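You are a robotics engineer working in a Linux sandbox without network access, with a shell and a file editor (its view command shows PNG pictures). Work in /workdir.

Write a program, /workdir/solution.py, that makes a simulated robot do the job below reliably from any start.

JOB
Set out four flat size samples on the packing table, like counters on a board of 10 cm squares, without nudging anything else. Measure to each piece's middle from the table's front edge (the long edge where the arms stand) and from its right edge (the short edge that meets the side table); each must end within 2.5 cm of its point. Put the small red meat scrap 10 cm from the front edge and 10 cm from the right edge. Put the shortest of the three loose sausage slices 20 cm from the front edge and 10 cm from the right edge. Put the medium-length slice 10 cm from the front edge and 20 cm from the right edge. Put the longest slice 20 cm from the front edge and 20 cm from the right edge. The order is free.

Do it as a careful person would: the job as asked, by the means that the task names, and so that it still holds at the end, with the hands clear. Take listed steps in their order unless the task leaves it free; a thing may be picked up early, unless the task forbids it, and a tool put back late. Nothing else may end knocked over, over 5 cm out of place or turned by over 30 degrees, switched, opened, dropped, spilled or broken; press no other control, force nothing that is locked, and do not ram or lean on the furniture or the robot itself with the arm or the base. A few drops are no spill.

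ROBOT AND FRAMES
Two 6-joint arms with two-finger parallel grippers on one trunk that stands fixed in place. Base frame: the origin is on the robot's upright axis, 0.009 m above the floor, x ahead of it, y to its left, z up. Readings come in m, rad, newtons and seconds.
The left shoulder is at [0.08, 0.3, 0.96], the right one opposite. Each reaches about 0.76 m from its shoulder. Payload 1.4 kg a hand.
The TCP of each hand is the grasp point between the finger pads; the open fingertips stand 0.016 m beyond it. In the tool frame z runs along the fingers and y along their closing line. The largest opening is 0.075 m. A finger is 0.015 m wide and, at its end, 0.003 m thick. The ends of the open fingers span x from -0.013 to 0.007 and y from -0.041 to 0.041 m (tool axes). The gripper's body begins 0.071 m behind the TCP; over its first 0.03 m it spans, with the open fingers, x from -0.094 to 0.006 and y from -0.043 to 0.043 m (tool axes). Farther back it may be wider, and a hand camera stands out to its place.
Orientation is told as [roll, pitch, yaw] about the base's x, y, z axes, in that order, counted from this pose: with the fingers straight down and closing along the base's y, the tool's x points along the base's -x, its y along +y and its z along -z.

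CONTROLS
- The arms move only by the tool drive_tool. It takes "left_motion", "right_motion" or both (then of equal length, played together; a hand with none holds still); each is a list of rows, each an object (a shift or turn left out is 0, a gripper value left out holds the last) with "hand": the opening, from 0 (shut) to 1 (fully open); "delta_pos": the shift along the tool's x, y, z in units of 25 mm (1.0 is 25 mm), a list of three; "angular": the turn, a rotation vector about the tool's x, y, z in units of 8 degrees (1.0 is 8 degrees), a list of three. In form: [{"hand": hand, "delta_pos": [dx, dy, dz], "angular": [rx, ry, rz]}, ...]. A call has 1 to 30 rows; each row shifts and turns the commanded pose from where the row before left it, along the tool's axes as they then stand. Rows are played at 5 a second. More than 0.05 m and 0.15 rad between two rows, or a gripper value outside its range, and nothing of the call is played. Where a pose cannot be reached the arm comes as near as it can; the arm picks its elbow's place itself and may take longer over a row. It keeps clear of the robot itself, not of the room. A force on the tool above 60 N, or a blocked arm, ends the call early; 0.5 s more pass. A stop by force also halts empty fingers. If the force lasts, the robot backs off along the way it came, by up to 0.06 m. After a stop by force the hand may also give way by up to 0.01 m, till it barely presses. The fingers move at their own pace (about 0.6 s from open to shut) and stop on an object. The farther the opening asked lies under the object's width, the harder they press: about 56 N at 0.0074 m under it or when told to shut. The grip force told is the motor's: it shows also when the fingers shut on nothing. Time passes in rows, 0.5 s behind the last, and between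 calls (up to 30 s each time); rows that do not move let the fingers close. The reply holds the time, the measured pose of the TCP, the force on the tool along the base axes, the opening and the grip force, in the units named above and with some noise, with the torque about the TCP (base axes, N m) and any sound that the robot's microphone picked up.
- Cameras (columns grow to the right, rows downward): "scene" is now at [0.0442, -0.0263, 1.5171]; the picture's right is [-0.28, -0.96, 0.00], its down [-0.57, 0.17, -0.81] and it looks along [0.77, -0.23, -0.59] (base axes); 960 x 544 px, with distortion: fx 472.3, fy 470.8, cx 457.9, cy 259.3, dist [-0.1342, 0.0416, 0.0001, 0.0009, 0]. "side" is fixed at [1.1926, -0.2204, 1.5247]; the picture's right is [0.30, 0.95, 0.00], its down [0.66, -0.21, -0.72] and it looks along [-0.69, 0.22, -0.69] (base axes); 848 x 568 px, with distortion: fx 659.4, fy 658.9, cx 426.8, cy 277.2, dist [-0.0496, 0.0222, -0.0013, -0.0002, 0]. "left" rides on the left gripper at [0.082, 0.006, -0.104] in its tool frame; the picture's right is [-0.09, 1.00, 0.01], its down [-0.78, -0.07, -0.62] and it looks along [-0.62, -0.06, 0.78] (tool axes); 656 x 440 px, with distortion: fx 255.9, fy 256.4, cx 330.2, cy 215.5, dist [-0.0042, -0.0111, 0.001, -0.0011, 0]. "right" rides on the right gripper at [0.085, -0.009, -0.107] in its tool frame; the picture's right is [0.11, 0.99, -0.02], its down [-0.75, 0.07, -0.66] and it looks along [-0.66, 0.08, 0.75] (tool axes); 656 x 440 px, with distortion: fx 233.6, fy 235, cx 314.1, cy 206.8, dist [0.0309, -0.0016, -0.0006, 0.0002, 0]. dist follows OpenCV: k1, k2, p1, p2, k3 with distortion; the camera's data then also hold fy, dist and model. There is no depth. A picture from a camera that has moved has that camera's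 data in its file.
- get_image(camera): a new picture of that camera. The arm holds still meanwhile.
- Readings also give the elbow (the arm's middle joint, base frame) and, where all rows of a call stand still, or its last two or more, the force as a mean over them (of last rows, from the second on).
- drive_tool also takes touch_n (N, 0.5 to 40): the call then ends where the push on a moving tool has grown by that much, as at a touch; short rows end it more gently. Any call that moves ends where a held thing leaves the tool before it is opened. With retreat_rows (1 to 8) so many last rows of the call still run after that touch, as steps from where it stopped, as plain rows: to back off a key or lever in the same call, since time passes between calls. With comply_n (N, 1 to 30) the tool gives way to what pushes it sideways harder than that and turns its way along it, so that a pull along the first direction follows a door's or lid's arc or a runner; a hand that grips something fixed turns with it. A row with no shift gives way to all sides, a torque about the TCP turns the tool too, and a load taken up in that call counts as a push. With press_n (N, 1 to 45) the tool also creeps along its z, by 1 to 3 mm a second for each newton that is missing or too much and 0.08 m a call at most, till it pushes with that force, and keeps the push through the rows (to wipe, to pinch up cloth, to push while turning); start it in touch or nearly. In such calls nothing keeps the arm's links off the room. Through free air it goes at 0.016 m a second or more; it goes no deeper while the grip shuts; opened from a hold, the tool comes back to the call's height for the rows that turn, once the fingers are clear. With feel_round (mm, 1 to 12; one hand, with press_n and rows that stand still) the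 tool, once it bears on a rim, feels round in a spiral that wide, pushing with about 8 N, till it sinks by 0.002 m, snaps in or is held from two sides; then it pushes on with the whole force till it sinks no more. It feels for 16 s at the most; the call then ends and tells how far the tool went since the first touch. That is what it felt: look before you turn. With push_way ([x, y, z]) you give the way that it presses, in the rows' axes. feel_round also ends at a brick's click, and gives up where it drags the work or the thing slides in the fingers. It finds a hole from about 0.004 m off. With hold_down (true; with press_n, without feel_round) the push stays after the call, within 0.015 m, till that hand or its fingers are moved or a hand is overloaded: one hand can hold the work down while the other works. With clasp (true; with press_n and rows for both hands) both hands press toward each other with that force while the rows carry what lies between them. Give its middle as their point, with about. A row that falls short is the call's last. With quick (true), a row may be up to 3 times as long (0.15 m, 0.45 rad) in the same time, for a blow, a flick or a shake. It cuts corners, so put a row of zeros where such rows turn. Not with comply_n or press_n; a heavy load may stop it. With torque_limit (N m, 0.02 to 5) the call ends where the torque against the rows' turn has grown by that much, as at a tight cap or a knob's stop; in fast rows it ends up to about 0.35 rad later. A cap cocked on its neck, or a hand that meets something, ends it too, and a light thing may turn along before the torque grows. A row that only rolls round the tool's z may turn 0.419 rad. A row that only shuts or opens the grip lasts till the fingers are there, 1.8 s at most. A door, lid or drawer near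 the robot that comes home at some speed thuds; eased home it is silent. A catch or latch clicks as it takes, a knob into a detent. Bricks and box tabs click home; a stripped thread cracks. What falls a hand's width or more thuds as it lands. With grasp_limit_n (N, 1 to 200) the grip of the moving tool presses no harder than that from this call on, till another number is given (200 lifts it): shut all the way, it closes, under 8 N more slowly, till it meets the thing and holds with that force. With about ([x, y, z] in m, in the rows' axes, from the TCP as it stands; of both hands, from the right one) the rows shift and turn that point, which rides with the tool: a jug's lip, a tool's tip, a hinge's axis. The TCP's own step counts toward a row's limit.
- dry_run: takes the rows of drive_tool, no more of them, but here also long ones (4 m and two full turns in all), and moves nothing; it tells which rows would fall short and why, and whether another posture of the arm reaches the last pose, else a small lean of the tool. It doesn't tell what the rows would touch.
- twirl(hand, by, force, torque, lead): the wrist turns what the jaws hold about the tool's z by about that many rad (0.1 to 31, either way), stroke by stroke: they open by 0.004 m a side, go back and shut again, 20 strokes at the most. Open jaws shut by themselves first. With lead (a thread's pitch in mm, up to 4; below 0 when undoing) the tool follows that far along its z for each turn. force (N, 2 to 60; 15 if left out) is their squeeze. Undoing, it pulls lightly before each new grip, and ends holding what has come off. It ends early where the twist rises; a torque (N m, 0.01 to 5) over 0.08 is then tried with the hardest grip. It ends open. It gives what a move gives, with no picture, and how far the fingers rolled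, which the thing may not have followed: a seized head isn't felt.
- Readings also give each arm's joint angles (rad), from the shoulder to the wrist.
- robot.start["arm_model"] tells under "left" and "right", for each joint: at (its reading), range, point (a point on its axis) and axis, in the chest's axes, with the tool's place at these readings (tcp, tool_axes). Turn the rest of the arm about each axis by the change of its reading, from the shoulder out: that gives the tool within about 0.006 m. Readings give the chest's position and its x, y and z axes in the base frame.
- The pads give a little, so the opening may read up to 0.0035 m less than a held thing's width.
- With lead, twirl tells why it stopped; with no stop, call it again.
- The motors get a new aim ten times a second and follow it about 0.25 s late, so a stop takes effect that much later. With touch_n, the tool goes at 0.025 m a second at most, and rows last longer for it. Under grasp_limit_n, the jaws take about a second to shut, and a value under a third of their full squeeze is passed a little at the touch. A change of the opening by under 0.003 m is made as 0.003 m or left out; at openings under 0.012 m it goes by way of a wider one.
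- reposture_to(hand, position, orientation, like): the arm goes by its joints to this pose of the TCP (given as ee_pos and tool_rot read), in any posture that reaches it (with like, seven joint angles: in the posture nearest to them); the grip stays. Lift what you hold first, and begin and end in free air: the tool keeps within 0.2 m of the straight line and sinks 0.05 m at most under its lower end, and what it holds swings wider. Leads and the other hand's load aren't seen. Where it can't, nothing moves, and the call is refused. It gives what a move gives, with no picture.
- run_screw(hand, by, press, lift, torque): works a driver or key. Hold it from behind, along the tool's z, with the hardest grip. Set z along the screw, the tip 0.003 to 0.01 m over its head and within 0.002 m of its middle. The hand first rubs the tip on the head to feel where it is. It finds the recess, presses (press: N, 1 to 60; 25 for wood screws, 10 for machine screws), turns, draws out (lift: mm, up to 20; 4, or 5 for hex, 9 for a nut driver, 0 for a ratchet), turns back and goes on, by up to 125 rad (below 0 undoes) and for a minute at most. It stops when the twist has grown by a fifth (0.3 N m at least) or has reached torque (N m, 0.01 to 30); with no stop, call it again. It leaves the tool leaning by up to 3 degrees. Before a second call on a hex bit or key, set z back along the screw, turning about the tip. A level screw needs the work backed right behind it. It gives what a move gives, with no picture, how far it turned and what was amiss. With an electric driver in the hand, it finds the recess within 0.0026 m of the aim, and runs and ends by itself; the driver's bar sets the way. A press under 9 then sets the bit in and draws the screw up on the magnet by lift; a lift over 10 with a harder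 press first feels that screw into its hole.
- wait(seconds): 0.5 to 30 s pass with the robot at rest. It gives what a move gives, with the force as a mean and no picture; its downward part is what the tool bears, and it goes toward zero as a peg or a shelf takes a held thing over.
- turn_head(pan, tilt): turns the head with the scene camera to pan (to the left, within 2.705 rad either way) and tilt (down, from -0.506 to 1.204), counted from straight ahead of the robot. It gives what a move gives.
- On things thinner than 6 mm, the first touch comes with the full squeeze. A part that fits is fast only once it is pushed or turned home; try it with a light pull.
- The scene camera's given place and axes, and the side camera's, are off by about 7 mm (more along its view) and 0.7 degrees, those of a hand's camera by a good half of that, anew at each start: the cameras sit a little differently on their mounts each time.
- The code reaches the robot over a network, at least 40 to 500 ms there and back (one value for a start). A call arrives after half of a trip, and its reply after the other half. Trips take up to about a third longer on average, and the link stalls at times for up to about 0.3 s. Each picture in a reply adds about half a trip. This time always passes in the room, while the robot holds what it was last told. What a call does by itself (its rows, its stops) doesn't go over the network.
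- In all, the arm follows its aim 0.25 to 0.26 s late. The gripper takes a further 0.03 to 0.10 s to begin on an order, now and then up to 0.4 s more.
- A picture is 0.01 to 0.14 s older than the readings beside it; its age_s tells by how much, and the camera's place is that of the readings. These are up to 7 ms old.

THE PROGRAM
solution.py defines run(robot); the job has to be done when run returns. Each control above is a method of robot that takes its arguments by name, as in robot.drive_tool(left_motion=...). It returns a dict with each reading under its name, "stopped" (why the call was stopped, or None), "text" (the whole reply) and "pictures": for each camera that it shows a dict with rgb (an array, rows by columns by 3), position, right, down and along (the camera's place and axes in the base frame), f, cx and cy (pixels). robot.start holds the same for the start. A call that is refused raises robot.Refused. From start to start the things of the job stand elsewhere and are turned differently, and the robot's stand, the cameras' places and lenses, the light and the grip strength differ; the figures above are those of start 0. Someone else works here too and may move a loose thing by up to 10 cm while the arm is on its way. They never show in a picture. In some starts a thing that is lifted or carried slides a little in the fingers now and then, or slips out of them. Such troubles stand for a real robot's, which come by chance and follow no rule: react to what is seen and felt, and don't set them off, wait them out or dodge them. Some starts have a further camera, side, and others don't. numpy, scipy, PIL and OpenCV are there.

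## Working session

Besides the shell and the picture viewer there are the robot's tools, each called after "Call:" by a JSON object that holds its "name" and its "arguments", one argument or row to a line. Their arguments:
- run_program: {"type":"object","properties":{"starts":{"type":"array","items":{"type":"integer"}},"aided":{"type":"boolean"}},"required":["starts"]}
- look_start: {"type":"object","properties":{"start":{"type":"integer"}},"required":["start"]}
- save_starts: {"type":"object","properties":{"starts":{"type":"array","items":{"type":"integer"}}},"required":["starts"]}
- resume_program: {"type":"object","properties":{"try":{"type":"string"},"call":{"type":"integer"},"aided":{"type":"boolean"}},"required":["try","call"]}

Start 0 reads:
t: 0.0
left_ee_pos: [0.3058, 0.2978, 1.0204]
left_tool_rot: [-0.007, 0.0, -0.011]
left_ft_force: [0.3, -0.2, -0.1]
left_moment: [0.02, 0.0, -0.01]
left_width: 0.075
left_finger_force: 0.1
left_joint angles: [0.005, 0.077, 0.0, 1.585, 1.48, 1.564, -0.005]
left_elbow: [0.1, 0.3, 1.223]
right_ee_pos: [0.3051, -0.2507, 1.0204]
right_tool_rot: [0.01, -0.009, 0.0]
right_ft_force: [1.4, -0.5, -0.1]
right_moment: [0.05, 0.01, 0.03]
right_width: 0.075
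right_finger_force: 0.0
right_joint angles: [0.164, 0.082, 0.0, 1.58, 1.471, 1.562, 0.164]
right_elbow: [0.1008, -0.2929, 1.223]
chest position: [0.0, -0.0001, 0.9599]
chest axes: [[1.0, 0.0004, 0.0], [-0.0004, 1.0, 0.0], [0.0, 0.0, 1.0]]
head pan, tilt: [-0.284, 0.634]
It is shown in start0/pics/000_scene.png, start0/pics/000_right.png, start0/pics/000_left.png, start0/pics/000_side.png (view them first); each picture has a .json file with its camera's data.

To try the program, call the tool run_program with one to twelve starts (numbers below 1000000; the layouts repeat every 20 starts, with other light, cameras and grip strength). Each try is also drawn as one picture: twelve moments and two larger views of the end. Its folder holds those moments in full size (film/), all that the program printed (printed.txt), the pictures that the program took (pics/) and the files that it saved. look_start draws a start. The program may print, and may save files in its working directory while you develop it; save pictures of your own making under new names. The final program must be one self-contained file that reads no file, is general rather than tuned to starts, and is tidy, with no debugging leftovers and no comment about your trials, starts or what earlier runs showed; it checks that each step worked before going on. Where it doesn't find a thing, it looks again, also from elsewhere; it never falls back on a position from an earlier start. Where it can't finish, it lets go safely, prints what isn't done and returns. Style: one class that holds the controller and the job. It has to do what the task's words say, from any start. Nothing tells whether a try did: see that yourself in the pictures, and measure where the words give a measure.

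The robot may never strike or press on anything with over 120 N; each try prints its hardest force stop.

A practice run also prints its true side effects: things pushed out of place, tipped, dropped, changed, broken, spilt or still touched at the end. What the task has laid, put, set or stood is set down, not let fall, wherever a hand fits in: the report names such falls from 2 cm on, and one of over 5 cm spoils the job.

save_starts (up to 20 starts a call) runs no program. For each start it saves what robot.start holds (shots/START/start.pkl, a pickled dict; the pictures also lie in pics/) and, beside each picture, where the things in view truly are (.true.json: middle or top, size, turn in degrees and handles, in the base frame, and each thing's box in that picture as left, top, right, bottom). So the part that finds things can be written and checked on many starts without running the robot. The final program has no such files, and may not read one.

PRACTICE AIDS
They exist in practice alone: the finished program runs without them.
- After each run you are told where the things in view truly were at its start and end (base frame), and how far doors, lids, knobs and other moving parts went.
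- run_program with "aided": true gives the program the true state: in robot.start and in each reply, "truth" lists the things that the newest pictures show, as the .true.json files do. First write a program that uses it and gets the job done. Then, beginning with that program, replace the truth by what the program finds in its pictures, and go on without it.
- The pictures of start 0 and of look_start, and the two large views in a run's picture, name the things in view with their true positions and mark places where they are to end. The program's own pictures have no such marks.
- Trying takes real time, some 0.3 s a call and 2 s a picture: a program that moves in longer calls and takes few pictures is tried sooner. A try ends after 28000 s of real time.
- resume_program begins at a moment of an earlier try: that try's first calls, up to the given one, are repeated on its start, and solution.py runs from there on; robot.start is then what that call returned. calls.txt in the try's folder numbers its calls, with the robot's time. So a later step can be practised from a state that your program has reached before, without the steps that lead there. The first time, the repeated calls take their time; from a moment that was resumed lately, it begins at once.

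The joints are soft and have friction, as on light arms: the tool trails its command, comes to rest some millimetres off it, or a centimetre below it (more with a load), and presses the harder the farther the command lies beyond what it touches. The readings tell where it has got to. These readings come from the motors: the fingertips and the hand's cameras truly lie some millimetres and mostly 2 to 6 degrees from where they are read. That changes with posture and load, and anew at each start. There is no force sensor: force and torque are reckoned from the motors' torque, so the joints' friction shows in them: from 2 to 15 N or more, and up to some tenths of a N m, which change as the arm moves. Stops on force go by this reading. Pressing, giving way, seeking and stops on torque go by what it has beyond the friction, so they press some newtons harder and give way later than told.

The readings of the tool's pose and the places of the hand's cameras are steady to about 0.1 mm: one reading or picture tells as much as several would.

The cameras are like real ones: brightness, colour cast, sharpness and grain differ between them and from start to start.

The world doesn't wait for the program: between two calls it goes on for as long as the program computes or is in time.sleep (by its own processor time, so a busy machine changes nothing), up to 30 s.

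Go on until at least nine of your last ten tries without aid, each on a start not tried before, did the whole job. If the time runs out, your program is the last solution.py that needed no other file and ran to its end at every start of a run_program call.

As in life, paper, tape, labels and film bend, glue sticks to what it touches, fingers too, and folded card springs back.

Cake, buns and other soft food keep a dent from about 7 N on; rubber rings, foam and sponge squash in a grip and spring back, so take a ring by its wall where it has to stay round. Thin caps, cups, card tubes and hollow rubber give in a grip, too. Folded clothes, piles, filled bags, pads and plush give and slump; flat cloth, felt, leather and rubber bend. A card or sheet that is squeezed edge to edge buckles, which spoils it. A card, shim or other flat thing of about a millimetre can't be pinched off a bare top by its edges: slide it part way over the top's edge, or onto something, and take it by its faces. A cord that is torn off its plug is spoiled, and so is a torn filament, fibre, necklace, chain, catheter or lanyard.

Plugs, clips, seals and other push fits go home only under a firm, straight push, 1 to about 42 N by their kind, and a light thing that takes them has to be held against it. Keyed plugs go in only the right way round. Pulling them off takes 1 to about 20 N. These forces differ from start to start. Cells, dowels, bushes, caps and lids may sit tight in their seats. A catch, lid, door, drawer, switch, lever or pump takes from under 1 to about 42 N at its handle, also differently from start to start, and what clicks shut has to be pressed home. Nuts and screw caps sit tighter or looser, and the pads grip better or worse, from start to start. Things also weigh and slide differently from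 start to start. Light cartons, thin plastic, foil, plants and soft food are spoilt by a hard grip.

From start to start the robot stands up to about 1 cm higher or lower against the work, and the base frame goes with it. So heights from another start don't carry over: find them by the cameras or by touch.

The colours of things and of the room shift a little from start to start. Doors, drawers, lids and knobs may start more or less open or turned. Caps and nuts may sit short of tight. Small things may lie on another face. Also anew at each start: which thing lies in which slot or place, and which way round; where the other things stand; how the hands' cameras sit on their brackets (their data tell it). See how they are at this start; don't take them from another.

```bash
cd /workdir; ls -laR . | head -50; cat start0/pics/*.json; nproc; python3 -c "import cv2, scipy, numpy; print(cv2.__version__, scipy.__version__, numpy.__version__)"
```

```text
.:
total 16
drwxr-xr-x  4 agent agent 4096 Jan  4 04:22 .
drwxr-xr-x 22 root  root  4096 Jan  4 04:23 ..
drwxr-xr-x  2 agent agent 4096 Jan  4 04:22 pics
drwxr-xr-x  3 agent agent 4096 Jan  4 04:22 start0

./pics:
total 8
drwxr-xr-x 2 agent agent 4096 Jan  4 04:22 .
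drwxr-xr-x 4 agent agent 4096 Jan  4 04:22 ..

./start0:
total 12
drwxr-xr-x 3 agent agent 4096 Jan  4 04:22 .
drwxr-xr-x 4 agent agent 4096 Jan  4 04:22 ..
drwxr-xr-x 2 agent agent 4096 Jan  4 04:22 pics

./start0/pics:
total 2072
drwxr-xr-x 2 agent agent   4096 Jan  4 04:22 .
drwxr-xr-x 3 agent agent   4096 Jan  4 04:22 ..
-rw-r--r-- 1 agent agent    277 Jan  1  1970 000_left.json
-rw-r--r-- 1 agent agent 388680 Jan  1  1970 000_left.png
-rw-r--r-- 1 agent agent    277 Jan  1  1970 000_right.json
-rw-r--r-- 1 agent agent 314515 Jan  1  1970 000_right.png
-rw-r--r-- 1 agent agent    278 Jan  1  1970 000_scene.json
-rw-r--r-- 1 agent agent 796682 Jan  1  1970 000_scene.png
-rw-r--r-- 1 agent agent    277 Jan  1  1970 000_side.json
-rw-r--r-- 1 agent agent 593390 Jan  1  1970 000_side.png
{"position": [0.2228, 0.3049, 1.124], "right": [0.1009, 0.9948, -0.0122], "down": [0.7779, -0.0713, 0.6244], "along": [0.6203, -0.0725, -0.781], "f": 255.9, "cx": 330.2, "cy": 215.5, "fy": 256.4, "dist": [-0.0042, -0.0111, 0.001, -0.0011, 0], "model": "radial", "age_s": 0.071}{"position": [0.2202, -0.2607, 1.1263], "right": [-0.1047, 0.9942, 0.0247], "down": [0.7392, 0.0611, 0.6706], "along": [0.6653, 0.0885, -0.7413], "f": 233.6, "cx": 314.1, "cy": 206.8, "fy": 235.0, "dist": [0.0309, -0.0016, -0.0006, 0.0002, 0], "model": "radial", "age_s": 0.09}{"position": [0.0442, -0.0263, 1.5171], "right": [-0.2796, -0.9601, 0.0], "down": [-0.5682, 0.1655, -0.8061], "along": [0.7739, -0.2254, -0.5918], "f": 472.3, "cx": 457.9, "cy": 259.3, "fy": 470.8, "dist": [-0.1342, 0.0416, 0.0001, 0.0009, 0], "model": "radial", "age_s": 0.087}{"position": [1.1926, -0.2204, 1.5247], "right": [0.3017, 0.9534, 0.0], "down": [0.6607, -0.2091, -0.7209], "along": [-0.6874, 0.2175, -0.693], "f": 659.4, "cx": 426.8, "cy":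 277.2, "fy": 658.9, "dist": [-0.0496, 0.0222, -0.0013, -0.0002, 0], "model": "radial", "age_s": 0.092}2
4.12.0 1.16.1 2.3.5
```

View /workdir/start0/pics/000_scene.png

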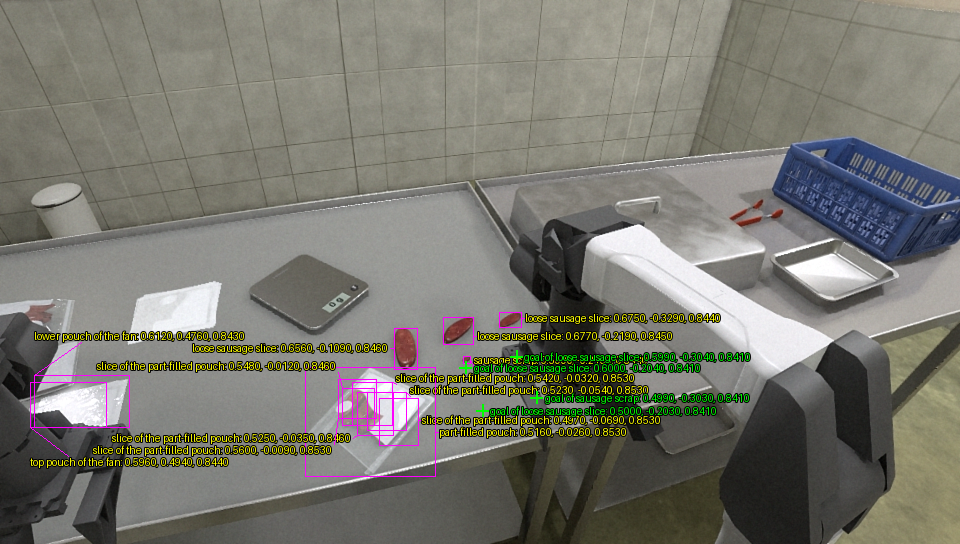

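View /workdir/start0/pics/000_right.png

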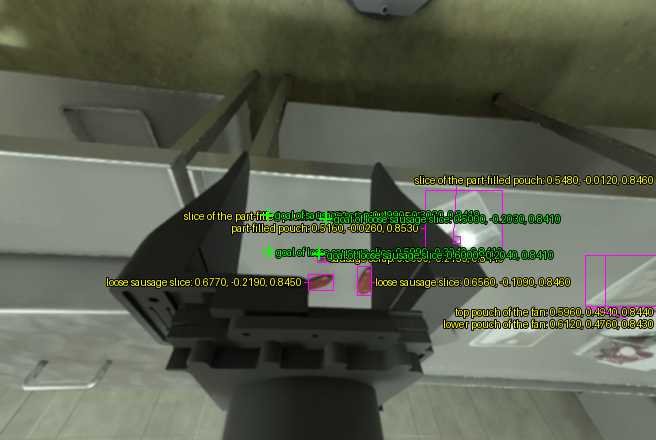

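View /workdir/start0/pics/000_left.png

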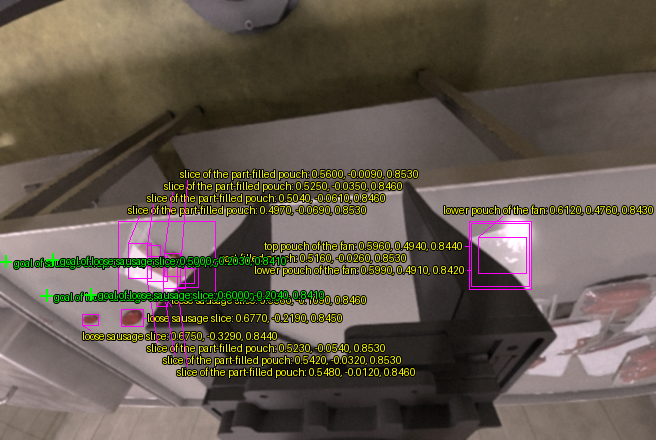

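View /workdir/start0/pics/000_side.png

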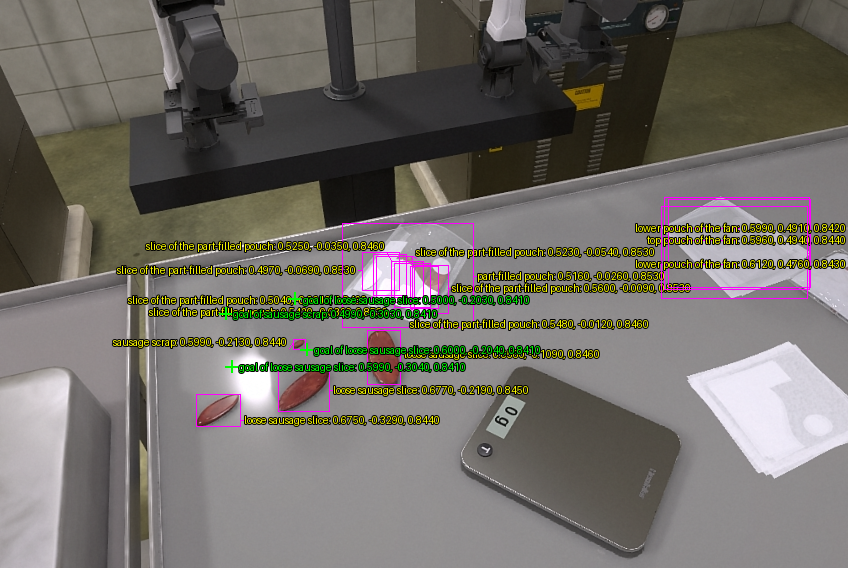

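Call:
{"name": "save_starts", "arguments": {
  "starts": [0,1,2,3,4,5,6,7,8,9,10,11,12,13,14,15,16,17,18,19]
}}

```text
shots/0: start.pkl, pics/000_scene.true.json, pics/000_right.true.json, pics/000_left.true.json, pics/000_side.true.json
shots/1: start.pkl, pics/000_scene.true.json, pics/000_right.true.json, pics/000_left.true.json, pics/000_side.true.json
shots/2: start.pkl, pics/000_scene.true.json, pics/000_right.true.json, pics/000_left.true.json, pics/000_side.true.json
shots/3: start.pkl, pics/000_scene.true.json, pics/000_right.true.json, pics/000_left.true.json, pics/000_side.true.json
shots/4: start.pkl, pics/000_scene.true.json, pics/000_right.true.json, pics/000_left.true.json, pics/000_side.true.json
shots/5: start.pkl, pics/000_scene.true.json, pics/000_right.true.json, pics/000_left.true.json, pics/000_side.true.json
shots/6: start.pkl, pics/000_scene.true.json, pics/000_right.true.json, pics/000_left.true.json, pics/000_side.true.json
shots/7: start.pkl, pics/000_scene.true.json, pics/000_right.true.json, pics/000_left.true.json, pics/000_side.true.json
shots/8: start.pkl, pics/000_scene.true.json, pics/000_right.true.json, pics/000_left.true.json, pics/000_side.true.json
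shots/9: start.pkl, pics/000_scene.true.json, pics/000_right.true.json, pics/000_left.true.json, pics/000_side.true.json
shots/10: start.pkl, pics/000_scene.true.json, pics/000_right.true.json, pics/000_left.true.json, pics/000_side.true.json
shots/11: start.pkl, pics/000_scene.true.json, pics/000_right.true.json, pics/000_left.true.json, pics/000_side.true.json
shots/12: start.pkl, pics/000_scene.true.json, pics/000_right.true.json, pics/000_left.true.json, pics/000_side.true.json
shots/13: start.pkl, pics/000_scene.true.json, pics/000_right.true.json, pics/000_left.true.json, pics/000_side.true.json
shots/14: start.pkl, pics/000_scene.true.json, pics/000_right.true.json, pics/000_left.true.json, pics/000_side.true.json
shots/15: start.pkl, pics/000_scene.true.json, pics/000_right.true.json, pics/000_left.true.json, pics/000_side.true.json
shots/16: start.pkl, pics/000_scene.true.json, pics/000_right.true.json, pics/000_left.true.json, pics/000_side.true.json
shots/17: start.pkl, pics/000_scene.true.json, pics/000_right.true.json, pics/000_left.true.json, pics/000_side.true.json
shots/18: start.pkl, pics/000_scene.true.json, pics/000_right.true.json, pics/000_left.true.json, pics/000_side.true.json
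shots/19: start.pkl, pics/000_scene.true.json, pics/000_right.true.json, pics/000_left.true.json, pics/000_side.true.json
```

```bash
cd /workdir; ls shots/0 shots/0/pics; cat shots/0/pics/000_scene.true.json; python3 -c "
import pickle
s=pickle.load(open('shots/0/start.pkl','rb'))
for k,v in s.items():
    if k=='pictures':
        for c,p in v.items(): print(c,{a:(b.shape if a=='rgb' else b) for a,b in p.items()})
    else: print(k,repr(v))
"
```

```text
shots/0:
pics
start.pkl

shots/0/pics:
000_left.json
000_left.png
000_left.true.json
000_right.json
000_right.png
000_right.true.json
000_scene.json
000_scene.png
000_scene.true.json
000_side.json
000_side.png
000_side.true.json
{"time_s": 0.0, "things": [{"name": "sausage scrap", "centre": [0.599, -0.213, 0.844], "size": [0.018, 0.01, 0.005], "yaw": 113.0, "tilt": 0, "foot_top_z": [0.841, 0.846], "box": [463, 356, 470, 363]}, {"name": "packing table", "top": [0.822, 0.59, 0.841], "size": [1.976, 0.816], "yaw": -90.0}, {"name": "loose sausage slice", "centre": [0.675, -0.329, 0.844], "corners": [[0.692, -0.349, 0.843], [0.665, -0.301, 0.847], [0.66, -0.304, 0.847], [0.684, -0.356, 0.842]], "top_z": 0.847, "box": [499, 312, 521, 327]}, {"name": "loose sausage slice", "centre": [0.677, -0.219, 0.845], "corners": [[0.702, -0.242, 0.847], [0.665, -0.186, 0.843], [0.648, -0.197, 0.843], [0.687, -0.253, 0.847]], "top_z": 0.849, "box": [443, 317, 473, 344]}, {"name": "loose sausage slice", "centre": [0.656, -0.109, 0.846], "corners": [[0.701, -0.102, 0.848], [0.616, -0.092, 0.844], [0.613, -0.115, 0.844], [0.704, -0.119, 0.849]], "top_z": 0.85, "box": [394, 328, 417, 369]}, {"name": "slice of the part-filled pouch", "centre": [0.497, -0.069, 0.853], "corners": [[0.531, -0.092, 0.854], [0.474, -0.034, 0.851], [0.463, -0.044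, 0.849], [0.53, -0.104, 0.852]], "top_z": 0.858, "box": [379, 398, 418, 445]}, {"name": "slice of the part-filled pouch", "centre": [0.504, -0.061, 0.846], "corners": [[0.537, -0.093, 0.842], [0.484, -0.026, 0.847], [0.469, -0.041, 0.847], [0.525, -0.094, 0.843]], "top_z": 0.85}, {"name": "slice of the part-filled pouch", "centre": [0.523, -0.054, 0.853], "corners": [[0.557, -0.077, 0.848], [0.499, -0.019, 0.855], [0.488, -0.02, 0.855], [0.546, -0.088, 0.848]], "top_z": 0.858, "box": [367, 392, 406, 430]}, {"name": "part-filled pouch", "centre": [0.516, -0.026, 0.853], "corners": [[0.626, -0.037, 0.845], [0.502, 0.079, 0.858], [0.411, -0.012, 0.857], [0.527, -0.136, 0.846]], "top_z": 0.883, "box": [305, 367, 435, 476]}, {"name": "slice of the part-filled pouch", "centre": [0.525, -0.035, 0.846], "corners": [[0.56, -0.054, 0.846], [0.505, -0.002, 0.844], [0.493, -0.015, 0.844], [0.544, -0.07, 0.847]], "top_z": 0.85, "box": [357, 392, 393, 435]}, {"name": "slice of the part-filled pouch", "centre": [0.542, -0.032, 0.853], "corners": [[0.577, -0.066, 0.851], [0.508, 0.003, 0.849], [0.508, -0.008, 0.851], [0.566, -0.067, 0.851]], "top_z": 0.858, "box": [352, 382, 392, 425]}, {"name": "slice of the part-filled pouch", "centre": [0.548, -0.012, 0.846], "corners": [[0.584, -0.032, 0.843], [0.528, 0.02, 0.847], [0.515, 0.02, 0.848], [0.57, -0.046, 0.843]], "top_z": 0.85, "box": [342, 388, 374, 425]}, {"name": "slice of the part-filled pouch", "centre": [0.56, -0.009, 0.853], "corners": [[0.594, -0.032, 0.847], [0.537, 0.025, 0.853], [0.525, 0.013, 0.856], [0.582, -0.044, 0.849]], "top_z": 0.859, "box": [338, 379, 376, 418]}, {"name": "top pouch of the fan", "centre": [0.596, 0.494, 0.844], "corners": [[0.699, 0.452, 0.844], [0.66, 0.586, 0.842], [0.496, 0.538, 0.843], [0.536, 0.404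, 0.844]], "top_z": 0.844, "box": [30, 382, 106, 427]}, {"name": "lower pouch of the fan", "centre": [0.599, 0.491, 0.842], "corners": [[0.701, 0.446, 0.842], [0.665, 0.581, 0.842], [0.5, 0.537, 0.842], [0.537, 0.402, 0.842]], "top_z": 0.842}, {"name": "lower pouch of the fan", "centre": [0.612, 0.476, 0.843], "corners": [[0.705, 0.414, 0.842], [0.694, 0.553, 0.843], [0.524, 0.54, 0.843], [0.535, 0.4, 0.843]], "top_z": 0.844, "box": [34, 375, 129, 427]}]}stopped None
text 't: 0.0\nleft_ee_pos: [0.3058, 0.2978, 1.0204]\nleft_tool_rot: [-0.007, 0.0, -0.011]\nleft_ft_force: [0.3, -0.2, -0.1]\nleft_moment: [0.02, 0.0, -0.01]\nleft_width: 0.075\nleft_finger_force: 0.1\nleft_joint angles: [0.005, 0.077, 0.0, 1.585, 1.48, 1.564, -0.005]\nleft_elbow: [0.1, 0.3, 1.223]\nright_ee_pos: [0.3051, -0.2507, 1.0204]\nright_tool_rot: [0.01, -0.009, 0.0]\nright_ft_force: [1.4, -0.5, -0.1]\nright_moment: [0.05, 0.01, 0.03]\nright_width: 0.075\nright_finger_force: 0.0\nright_joint angles: [0.164, 0.082, 0.0, 1.58, 1.471, 1.562, 0.164]\nright_elbow: [0.1008, -0.2929, 1.223]\nchest position: [0.0, -0.0001, 0.9599]\nchest axes: [[1.0, 0.0004, 0.0], [-0.0004, 1.0, 0.0], [0.0, 0.0, 1.0]]\nhead pan, tilt: [-0.284, 0.634]'
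t 0.0
left_ee_pos [0.3058, 0.2978, 1.0204]
left_tool_rot [-0.007, 0.0, -0.011]
left_ft_force [0.3, -0.2, -0.1]
left_moment [0.02, 0.0, -0.01]
left_width 0.075
left_finger_force 0.1
left_joint angles [0.005, 0.077, 0.0, 1.585, 1.48, 1.564, -0.005]
left_elbow [0.1, 0.3, 1.223]
right_ee_pos [0.3051, -0.2507, 1.0204]
right_tool_rot [0.01, -0.009, 0.0]
right_ft_force [1.4, -0.5, -0.1]
right_moment [0.05, 0.01, 0.03]
right_width 0.075
right_finger_force 0.0
right_joint angles [0.164, 0.082, 0.0, 1.58, 1.471, 1.562, 0.164]
right_elbow [0.1008, -0.2929, 1.223]
chest position [0.0, -0.0001, 0.9599]
chest axes [[1.0, 0.0004, 0.0], [-0.0004, 1.0, 0.0], [0.0, 0.0, 1.0]]
head pan, tilt [-0.284, 0.634]
scene {'position': array([ 0.0442, -0.0263,  1.5171]), 'right': array([-0.2796, -0.9601,  0.    ]), 'down': array([-0.5682,  0.1655, -0.8061]), 'along': array([ 0.7739, -0.2254, -0.5918]), 'f': 472.3, 'cx': 457.9, 'cy': 259.3, 'fy': 470.8, 'dist': array([-1.342e-01,  4.160e-02,  1.000e-04,  9.000e-04,  0.000e+00]), 'model': 'radial', 'age_s': 0.087, 'rgb': (544, 960, 3)}
right {'position': array([ 0.2202, -0.2607,  1.1263]), 'right': array([-0.1047,  0.9942,  0.0247]), 'down': array([0.7392, 0.0611, 0.6706]), 'along': array([ 0.6653,  0.0885, -0.7413]), 'f': 233.6, 'cx': 314.1, 'cy': 206.8, 'fy': 235.0, 'dist': array([ 0.0309, -0.0016, -0.0006,  0.0002,  0.    ]), 'model': 'radial', 'age_s': 0.09, 'rgb': (440, 656, 3)}
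left {'position': array([0.2228, 0.3049, 1.124 ]), 'right': array([ 0.1009,  0.9948, -0.0122]), 'down': array([ 0.7779, -0.0713,  0.6244]), 'along': array([ 0.6203, -0.0725, -0.781 ]), 'f': 255.9, 'cx': 330.2, 'cy': 215.5, 'fy': 256.4, 'dist': array([-0.0042, -0.0111,  0.001 , -0.0011,  0.    ]), 'model': 'radial', 'age_s': 0.071, 'rgb': (440, 656, 3)}
side {'position': array([ 1.1926, -0.2204,  1.5247]), 'right': array([0.3017, 0.9534, 0.    ]), 'down': array([ 0.6607, -0.2091, -0.7209]), 'along': array([-0.6874,  0.2175, -0.693 ]), 'f': 659.4, 'cx': 426.8, 'cy': 277.2, 'fy': 658.9, 'dist': array([-0.0496,  0.0222, -0.0013, -0.0002,  0.    ]), 'model': 'radial', 'age_s': 0.092, 'rgb': (568, 848, 3)}
arm_model {'left': {'at': [0.00559, 0.07662, 0.0, 1.58511, 1.47917, 1.56416, -0.00559], 'range': [[-2.58309, 3.01942], [-1.53589, 2.05949], [0.0, 0.0], [0.03491, 3.05433], [-1.53589, 1.53589], [0.03491, 3.10669], [-2.05949, 2.05949]], 'point': [[0.06, 0.3, -0.0409], [0.08, 0.2999, 0.0], [0.08, 0.2999, 0.0], [0.1002, 0.2998, 0.2632], [0.3497, 0.2984, 0.3007], [0.3892, 0.2982, 0.2267], [0.3497, 0.2982, 0.1914]], 'axis': [[0.0, 0.0, -1.0], [0.0056, 1.0, 0.0], [0.0, 0.0, 0.0], [0.0056, 1.0, 0.0], [0.0056, 1.0, 0.0], [1.0, -0.0056, 0.0006], [-0.0006, 0.0067, 1.0]], 'slides': [False, False, False, False, False, False, False], 'tcp': [0.3058, 0.2978, 0.0604], 'tool_axes': [[-0.9999, 0.0111, -0.0007], [0.0111, 0.9999, -0.0067], [0.0006, -0.0067, -1.0]]}, 'right': {'at': [0.16336, 0.08133, 0.0, 1.579, 1.47149, 1.56242, 0.16406], 'range': [[-2.58309, 3.01942], [-1.53589, 2.05949], [0.0, 0.0], [0.03491, 3.05433], [-1.53589, 1.53589], [0.03491, 3.10669], [-2.05949, 2.05949]], 'point': [[0.06, -0.3, -0.0409], [0.0797, -0.2967, 0.0], [0.0797, -0.2967, 0.0], [0.1009, -0.2932, 0.2631], [0.347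, -0.2527, 0.301], [0.3867, -0.2462, 0.2274], [0.348, -0.2523, 0.1917]], 'axis': [[0.0, 0.0, 1.0], [-0.1626, 0.9867, 0.0], [0.0, 0.0, 0.0], [-0.1626, 0.9867, 0.0], [-0.1626, 0.9867, 0.0], [-0.9867, -0.1626, -0.0098], [0.0083, 0.0098, -0.9999]], 'slides': [False, False, False, False, False, False, False], 'tcp': [0.3051, -0.2509, 0.0603], 'tool_axes': [[-1.0, 0.0008, -0.0083], [0.0007, 1.0, 0.0098], [0.0083, 0.0098, -0.9999]]}}
```

```bash
cd /workdir; cat > tools_show.py <<'E'
import pickle, json, numpy as np, cv2, glob
for i in range(20):
    s=pickle.load(open(f'shots/{i}/start.pkl','rb'))
    T={}
    print('---',i,list(s['pictures']),s['head pan, tilt'],s['right_ee_pos'],s['left_ee_pos'], s['pictures']['scene']['position'])
    for c in ['scene','side','right','left']:
        try: t=json.load(open(f'shots/{i}/pics/000_{c}.true.json'))
        except: continue
        for th in t['things']:
            T[(th['name'],str(th.get('centre',th.get('top'))))]=th
    for th in T.values():
        if 'slice of' in th['name'] or 'fan' in th['name']: continue
        if 'loose' in th['name']:
            c=np.array(th['corners']); d=np.linalg.norm(c[:,None,:2]-c[None,:,:2],axis=2)
            print('  ',th['name'],th['centre'],'len %.3f'%d.max(),th['top_z'])
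        else: print('  ',{k:v for k,v in th.items() if k not in('box',)})
ims=[cv2.imread(f'shots/{i}/pics/000_scene.png') for i in range(20)]
for k in range(0,20,4):
    cv2.imwrite(f'm_scene{k}.png',np.vstack([np.hstack(ims[k:k+2]),np.hstack(ims[k+2:k+4])]))
E
python3 tools_show.py
```

```text
--- 0 ['scene', 'right', 'left', 'side'] [-0.284, 0.634] [0.3051, -0.2507, 1.0204] [0.3058, 0.2978, 1.0204] [ 0.0442 -0.0263  1.5171]
   {'name': 'sausage scrap', 'centre': [0.599, -0.213, 0.844], 'size': [0.018, 0.01, 0.005], 'yaw': 113.0, 'tilt': 0, 'foot_top_z': [0.841, 0.846]}
   {'name': 'packing table', 'top': [0.822, 0.59, 0.841], 'size': [1.976, 0.816], 'yaw': -90.0}
   loose sausage slice [0.675, -0.329, 0.844] len 0.058 0.847
   loose sausage slice [0.677, -0.219, 0.845] len 0.071 0.849
   loose sausage slice [0.656, -0.109, 0.846] len 0.092 0.85
   {'name': 'part-filled pouch', 'centre': [0.516, -0.026, 0.853], 'corners': [[0.626, -0.037, 0.845], [0.502, 0.079, 0.858], [0.411, -0.012, 0.857], [0.527, -0.136, 0.846]], 'top_z': 0.883}
--- 1 ['scene', 'right', 'left', 'side'] [-0.236, 0.785] [0.2774, -0.1833, 1.0284] [0.3024, 0.3025, 1.0277] [ 0.0387 -0.0203  1.5033]
   {'name': 'sausage scrap', 'centre': [0.479, -0.159, 0.852], 'size': [0.018, 0.01, 0.005], 'yaw': 69.0, 'tilt': 0, 'foot_top_z': [0.85, 0.855]}
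   loose sausage slice [0.678, -0.309, 0.853] len 0.058 0.856
   loose sausage slice [0.669, -0.2, 0.854] len 0.071 0.858
   loose sausage slice [0.637, -0.092, 0.854] len 0.092 0.859
   {'name': 'part-filled pouch', 'centre': [0.488, -0.024, 0.861], 'corners': [[0.599, -0.024, 0.854], [0.464, 0.078, 0.866], [0.383, -0.022, 0.865], [0.511, -0.133, 0.854]], 'top_z': 0.892}
--- 2 ['scene', 'right', 'left', 'side'] [-0.04, 1.04] [0.2628, -0.5842, 0.8856] [0.3983, 0.3016, 0.8854] [ 0.0252 -0.0029  1.483 ]
   {'name': 'sausage scrap', 'centre': [0.548, -0.32, 0.861], 'size': [0.018, 0.01, 0.005], 'yaw': -20.0, 'tilt': 0, 'foot_top_z': [0.858, 0.863]}
   {'name': 'packing table', 'top': [0.754, 0.579, 0.858], 'size': [1.976, 0.816], 'yaw': -91.0}
   loose sausage slice [0.595, -0.338, 0.861] len 0.058 0.864
   loose sausage slice [0.598, -0.228, 0.862] len 0.070 0.866
   loose sausage slice [0.579, -0.118, 0.863] len 0.092 0.867
   {'name': 'part-filled pouch', 'centre': [0.439, -0.033, 0.869], 'corners': [[0.549, -0.046, 0.862], [0.428, 0.072, 0.874], [0.335, -0.018, 0.874], [0.449, -0.143, 0.863]], 'top_z': 0.9}
--- 3 ['scene', 'right', 'left', 'side'] [0.079, 0.84] [0.2151, -0.5123, 1.031] [0.3035, 0.3005, 1.0316] [0.0379 0.0066 1.4987]
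   {'name': 'sausage scrap', 'centre': [0.521, -0.437, 0.856], 'size': [0.018, 0.01, 0.005], 'yaw': -147.0, 'tilt': 0, 'foot_top_z': [0.853, 0.858]}
   {'name': 'packing table', 'top': [0.704, 0.557, 0.853], 'size': [1.976, 0.816], 'yaw': -84.0}
   loose sausage slice [0.667, -0.373, 0.856] len 0.058 0.859
   loose sausage slice [0.656, -0.264, 0.857] len 0.071 0.861
   loose sausage slice [0.622, -0.157, 0.858] len 0.091 0.862
   {'name': 'sealed sausage pack', 'centre': [0.636, 0.545, 0.868], 'size': [0.128, 0.15, 0.03], 'yaw': 19.0, 'tilt': 0, 'foot_top_z': [0.853, 0.883]}
--- 4 ['scene', 'right', 'left', 'side'] [0.058, 0.834] [0.2959, -0.162, 1.035] [0.3062, 0.3012, 1.0333] [0.0382 0.0048 1.499 ]
   {'name': 'sausage scrap', 'centre': [0.46, -0.363, 0.856], 'size': [0.018, 0.01, 0.005], 'yaw': 34.0, 'tilt': 0, 'foot_top_z': [0.854, 0.859]}
   {'name': 'packing table', 'top': [0.715, 0.636, 0.854], 'size': [1.976, 0.816], 'yaw': -84.0}
   loose sausage slice [0.667, -0.293, 0.857] len 0.058 0.86
   loose sausage slice [0.657, -0.184, 0.858] len 0.071 0.862
   loose sausage slice [0.624, -0.077, 0.858] len 0.093 0.863
   {'name': 'part-filled pouch', 'centre': [0.476, -0.009, 0.865], 'corners': [[0.586, -0.009, 0.858], [0.451, 0.093, 0.87], [0.37, -0.007, 0.87], [0.498, -0.117, 0.858]], 'top_z': 0.896}
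--- 5 ['scene', 'right', 'left', 'side'] [-0.19, 0.942] [0.3122, -0.2396, 1.0285] [0.3056, 0.2982, 1.0283] [ 0.0305 -0.0147  1.4903]
   {'name': 'sausage scrap', 'centre': [0.551, -0.242, 0.852], 'size': [0.018, 0.01, 0.005], 'yaw': 171.0, 'tilt': 0, 'foot_top_z': [0.85, 0.855]}
   {'name': 'packing table', 'top': [0.746, 0.547, 0.85], 'size': [1.976, 0.816], 'yaw': -90.0}
   loose sausage slice [0.612, -0.374, 0.853] len 0.058 0.855
   loose sausage slice [0.612, -0.264, 0.853] len 0.071 0.857
   loose sausage slice [0.59, -0.154, 0.854] len 0.092 0.858
   {'name': 'part-filled pouch', 'centre': [0.448, -0.073, 0.861], 'corners': [[0.558, -0.083, 0.853], [0.433, 0.031, 0.866], [0.343, -0.061, 0.865], [0.461, -0.183, 0.854]], 'top_z': 0.891}
--- 6 ['scene', 'right', 'left', 'side'] [0.119, 0.703] [0.2221, -0.5026, 1.019] [0.2654, 0.0591, 1.0211] [0.0443 0.0108 1.5105]
   {'name': 'sausage scrap', 'centre': [0.586, -0.361, 0.844], 'size': [0.018, 0.01, 0.005], 'yaw': 68.0, 'tilt': 0, 'foot_top_z': [0.841, 0.846]}
   {'name': 'packing table', 'top': [0.739, 0.612, 0.841], 'size': [1.976, 0.816], 'yaw': -85.0}
   loose sausage slice [0.677, -0.317, 0.844] len 0.058 0.847
   loose sausage slice [0.668, -0.208, 0.845] len 0.070 0.849
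   loose sausage slice [0.638, -0.1, 0.846] len 0.092 0.85
   {'name': 'part-filled pouch', 'centre': [0.49, -0.03, 0.852], 'corners': [[0.601, -0.031, 0.845], [0.467, 0.073, 0.857], [0.385, -0.026, 0.857], [0.511, -0.138, 0.846]], 'top_z': 0.883}
--- 7 ['scene', 'right', 'left', 'side'] [-0.049, 0.768] [0.2858, -0.1711, 1.0312] [0.3069, 0.2989, 1.0316] [ 0.0419 -0.0043  1.5047]
   {'name': 'sausage scrap', 'centre': [0.355, -0.253, 0.855], 'size': [0.018, 0.01, 0.005], 'yaw': 105.0, 'tilt': 0, 'foot_top_z': [0.852, 0.857]}
   loose sausage slice [0.607, -0.299, 0.855] len 0.058 0.858
   loose sausage slice [0.602, -0.189, 0.856] len 0.071 0.86
   loose sausage slice [0.574, -0.081, 0.857] len 0.091 0.861
   {'name': 'part-filled pouch', 'centre': [0.429, -0.007, 0.863], 'corners': [[0.539, -0.011, 0.856], [0.409, 0.097, 0.868], [0.323, 0.0, 0.868], [0.447, -0.116, 0.857]], 'top_z': 0.894}
--- 8 ['scene', 'right', 'left', 'side'] [-0.038, 0.913] [0.2232, -0.4961, 1.0286] [0.3065, 0.2999, 1.0288] [ 0.0337 -0.0031  1.4925]
   {'name': 'sausage scrap', 'centre': [0.467, -0.342, 0.853], 'size': [0.018, 0.01, 0.005], 'yaw': -92.0, 'tilt': 0, 'foot_top_z': [0.851, 0.856]}
   loose sausage slice [0.601, -0.291, 0.854] len 0.057 0.856
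   loose sausage slice [0.598, -0.181, 0.854] len 0.071 0.858
   loose sausage slice [0.572, -0.072, 0.855] len 0.092 0.859
   {'name': 'part-filled pouch', 'centre': [0.428, 0.005, 0.862], 'corners': [[0.539, -0.001, 0.854], [0.41, 0.109, 0.867], [0.323, 0.014, 0.866], [0.444, -0.104, 0.855]], 'top_z': 0.892}
--- 9 ['scene', 'right', 'left', 'side'] [0.099, 1.028] [0.2241, -0.4902, 1.0338] [0.3052, 0.2997, 1.0333] [0.0258 0.0071 1.4838]
   {'name': 'sausage scrap', 'centre': [0.512, -0.246, 0.859], 'size': [0.018, 0.01, 0.005], 'yaw': 123.0, 'tilt': 0, 'foot_top_z': [0.857, 0.862]}
   loose sausage slice [0.586, -0.311, 0.86] len 0.058 0.863
   loose sausage slice [0.599, -0.202, 0.861] len 0.070 0.865
   loose sausage slice [0.589, -0.09, 0.861] len 0.091 0.866
   {'name': 'part-filled pouch', 'centre': [0.458, 0.007, 0.868], 'corners': [[0.566, -0.016, 0.861], [0.455, 0.112, 0.873], [0.355, 0.031, 0.872], [0.458, -0.104, 0.861]], 'top_z': 0.899}
--- 10 ['scene', 'right', 'left', 'side'] [0.014, 1.049] [0.2383, -0.4895, 1.0267] [0.3061, 0.2979, 1.0277] [2.4500e-02 1.1000e-03 1.4823e+00]
   {'name': 'sausage scrap', 'centre': [0.521, -0.242, 0.853], 'size': [0.018, 0.01, 0.005], 'yaw': -176.0, 'tilt': 0, 'foot_top_z': [0.85, 0.855]}
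   {'name': 'packing table', 'top': [0.775, 0.632, 0.85], 'size': [1.976, 0.816], 'yaw': -94.0}
   loose sausage slice [0.576, -0.277, 0.853] len 0.057 0.856
   loose sausage slice [0.584, -0.168, 0.854] len 0.071 0.858
   loose sausage slice [0.57, -0.056, 0.855] len 0.093 0.859
   {'name': 'part-filled pouch', 'centre': [0.434, 0.035, 0.861], 'corners': [[0.543, 0.017, 0.854], [0.427, 0.14, 0.866], [0.33, 0.054, 0.866], [0.439, -0.076, 0.855]], 'top_z': 0.892}
--- 11 ['scene', 'right', 'left', 'side'] [-0.272, 0.834] [0.3088, -0.2441, 1.0234] [0.3058, 0.2981, 1.0231] [ 0.0353 -0.0227  1.4991]
   {'name': 'sausage scrap', 'centre': [0.516, -0.261, 0.847], 'size': [0.018, 0.01, 0.005], 'yaw': -46.0, 'tilt': 0, 'foot_top_z': [0.845, 0.85]}
   loose sausage slice [0.603, -0.335, 0.848] len 0.058 0.851
   loose sausage slice [0.606, -0.225, 0.849] len 0.071 0.853
   loose sausage slice [0.587, -0.115, 0.849] len 0.091 0.854
   {'name': 'part-filled pouch', 'centre': [0.447, -0.03, 0.856], 'corners': [[0.557, -0.043, 0.849], [0.435, 0.075, 0.861], [0.343, -0.015, 0.86], [0.457, -0.14, 0.849]], 'top_z': 0.887}
--- 12 ['scene', 'right', 'left', 'side'] [0.822, 0.806] [0.3061, -0.3019, 0.8842] [0.237, 0.3138, 1.027] [0.0126 0.063  1.5014]
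   {'name': 'sausage scrap', 'centre': [0.366, 0.126, 0.852], 'size': [0.018, 0.01, 0.005], 'yaw': -8.0, 'tilt': 0, 'foot_top_z': [0.849, 0.854]}
   {'name': 'packing table', 'top': [0.64, 1.131, 0.849], 'size': [1.976, 0.816], 'yaw': -83.0}
   loose sausage slice [0.609, 0.201, 0.852] len 0.057 0.855
   loose sausage slice [0.597, 0.31, 0.853] len 0.071 0.857
   loose sausage slice [0.563, 0.417, 0.854] len 0.092 0.858
   {'name': 'part-filled pouch', 'centre': [0.413, 0.482, 0.86], 'corners': [[0.523, 0.484, 0.853], [0.386, 0.584, 0.865], [0.307, 0.483, 0.865], [0.437, 0.374, 0.854]], 'top_z': 0.891}
   {'name': 'steel tray', 'centre': [0.623, -0.603, 0.869], 'size': [0.265, 0.162, 0.04], 'yaw': -79.0, 'tilt': 0, 'foot_top_z': [0.849, 0.889]}
--- 13 ['scene', 'right', 'left', 'side'] [0.148, 0.955] [0.4003, -0.3003, 0.8851] [0.3964, 0.2976, 0.8851] [0.0303 0.0114 1.4893]
   {'name': 'sausage scrap', 'centre': [0.463, -0.177, 0.861], 'size': [0.018, 0.01, 0.005], 'yaw': -75.0, 'tilt': 0, 'foot_top_z': [0.858, 0.863]}
   {'name': 'packing table', 'top': [0.79, 0.639, 0.858], 'size': [1.976, 0.816], 'yaw': -95.0}
   loose sausage slice [0.572, -0.266, 0.861] len 0.058 0.864
   loose sausage slice [0.583, -0.157, 0.862] len 0.071 0.866
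   loose sausage slice [0.571, -0.045, 0.863] len 0.091 0.867
   {'name': 'part-filled pouch', 'centre': [0.437, 0.049, 0.869], 'corners': [[0.546, 0.029, 0.862], [0.432, 0.154, 0.874], [0.334, 0.07, 0.874], [0.439, -0.062, 0.863]], 'top_z': 0.9}
--- 14 ['scene', 'right', 'left', 'side'] [0.37, 0.731] [0.3979, -0.302, 0.8857] [0.2818, 0.3706, 1.0273] [0.0377 0.0324 1.508 ]
   {'name': 'sausage scrap', 'centre': [0.554, 0.258, 0.851], 'size': [0.018, 0.01, 0.005], 'yaw': -24.0, 'tilt': 0, 'foot_top_z': [0.849, 0.854]}
   loose sausage slice [0.668, 0.125, 0.852] len 0.058 0.855
   loose sausage slice [0.658, 0.234, 0.853] len 0.070 0.857
   loose sausage slice [0.627, 0.342, 0.853] len 0.092 0.858
   {'name': 'part-filled pouch', 'centre': [0.479, 0.411, 0.86], 'corners': [[0.589, 0.41, 0.853], [0.455, 0.513, 0.865], [0.373, 0.414, 0.865], [0.501, 0.302, 0.853]], 'top_z': 0.891}
--- 15 ['scene', 'right', 'left', 'side'] [0.398, 0.86] [0.2629, -0.0719, 1.0235] [0.3197, 0.2311, 1.0231] [0.0305 0.0321 1.4968]
   {'name': 'sausage scrap', 'centre': [0.48, -0.001, 0.846], 'size': [0.018, 0.01, 0.005], 'yaw': -65.0, 'tilt': 0, 'foot_top_z': [0.844, 0.849]}
   loose sausage slice [0.631, -0.096, 0.847] len 0.058 0.85
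   loose sausage slice [0.619, 0.013, 0.848] len 0.071 0.852
   loose sausage slice [0.585, 0.119, 0.848] len 0.091 0.853
   {'name': 'part-filled pouch', 'centre': [0.435, 0.184, 0.855], 'corners': [[0.546, 0.187, 0.848], [0.409, 0.286, 0.86], [0.33, 0.185, 0.859], [0.46, 0.076, 0.848]], 'top_z': 0.886}
   {'name': 'kitchen scale', 'centre': [0.733, 0.237, 0.853], 'size': [0.17, 0.22, 0.018], 'yaw': 62.0, 'tilt': 0, 'foot_top_z': [0.844, 0.862]}
--- 16 ['scene', 'right', 'left', 'side'] [0.051, 0.939] [0.2734, -0.2836, 1.0331] [0.3061, 0.2997, 1.0328] [0.032  0.004  1.4906]
   {'name': 'sausage scrap', 'centre': [0.572, -0.379, 0.857], 'size': [0.018, 0.01, 0.005], 'yaw': 155.0, 'tilt': 0, 'foot_top_z': [0.855, 0.86]}
   {'name': 'packing table', 'top': [0.708, 0.536, 0.855], 'size': [1.976, 0.816], 'yaw': -87.0}
   loose sausage slice [0.615, -0.39, 0.858] len 0.058 0.861
   loose sausage slice [0.611, -0.28, 0.859] len 0.071 0.863
   loose sausage slice [0.584, -0.171, 0.859] len 0.092 0.864
   {'name': 'part-filled pouch', 'centre': [0.438, -0.096, 0.866], 'corners': [[0.549, -0.102, 0.859], [0.419, 0.007, 0.871], [0.333, -0.089, 0.87], [0.456, -0.206, 0.859]], 'top_z': 0.897}
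--- 17 ['scene', 'right', 'left', 'side'] [-0.222, 0.927] [0.2144, -0.5094, 1.025] [0.3058, 0.2981, 1.0243] [ 0.031  -0.0173  1.4914]
   {'name': 'sausage scrap', 'centre': [0.447, -0.379, 0.848], 'size': [0.018, 0.01, 0.005], 'yaw': 62.0, 'tilt': 0, 'foot_top_z': [0.846, 0.851]}
   loose sausage slice [0.602, -0.32, 0.849] len 0.058 0.852
   loose sausage slice [0.6, -0.211, 0.85] len 0.070 0.854
   loose sausage slice [0.575, -0.101, 0.85] len 0.092 0.855
   {'name': 'part-filled pouch', 'centre': [0.432, -0.023, 0.857], 'corners': [[0.542, -0.031, 0.85], [0.415, 0.081, 0.862], [0.327, -0.013, 0.862], [0.447, -0.133, 0.85]], 'top_z': 0.888}
--- 18 ['scene', 'right', 'left', 'side'] [-0.026, 0.763] [0.2243, -0.497, 1.0336] [0.305, 0.3009, 1.0332] [ 0.0422 -0.0024  1.5052]
   {'name': 'sausage scrap', 'centre': [0.534, -0.252, 0.859], 'size': [0.018, 0.01, 0.005], 'yaw': 123.0, 'tilt': 0, 'foot_top_z': [0.857, 0.862]}
   {'name': 'packing table', 'top': [0.687, 0.623, 0.857], 'size': [1.976, 0.816], 'yaw': -87.0}
   loose sausage slice [0.595, -0.304, 0.86] len 0.058 0.863
   loose sausage slice [0.59, -0.194, 0.861] len 0.071 0.865
   loose sausage slice [0.563, -0.085, 0.861] len 0.092 0.866
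   {'name': 'part-filled pouch', 'centre': [0.417, -0.01, 0.868], 'corners': [[0.528, -0.015, 0.861], [0.398, 0.093, 0.873], [0.312, -0.003, 0.872], [0.435, -0.12, 0.861]], 'top_z': 0.899}
--- 19 ['scene', 'right', 'left', 'side'] [-0.276, 0.941] [0.3015, -0.3604, 1.0309] [0.3065, 0.2983, 1.0308] [ 0.0291 -0.0212  1.4904]
   {'name': 'sausage scrap', 'centre': [0.572, -0.347, 0.849], 'size': [0.018, 0.01, 0.005], 'yaw': 8.0, 'tilt': 0, 'foot_top_z': [0.846, 0.851]}
   loose sausage slice [0.648, -0.339, 0.849] len 0.058 0.852
   loose sausage slice [0.641, -0.23, 0.85] len 0.070 0.854
   loose sausage slice [0.611, -0.121, 0.851] len 0.092 0.855
   {'name': 'part-filled pouch', 'centre': [0.464, -0.05, 0.858], 'corners': [[0.575, -0.052, 0.85], [0.442, 0.053, 0.863], [0.359, -0.045, 0.862], [0.484, -0.159, 0.851]], 'top_z': 0.888}
```

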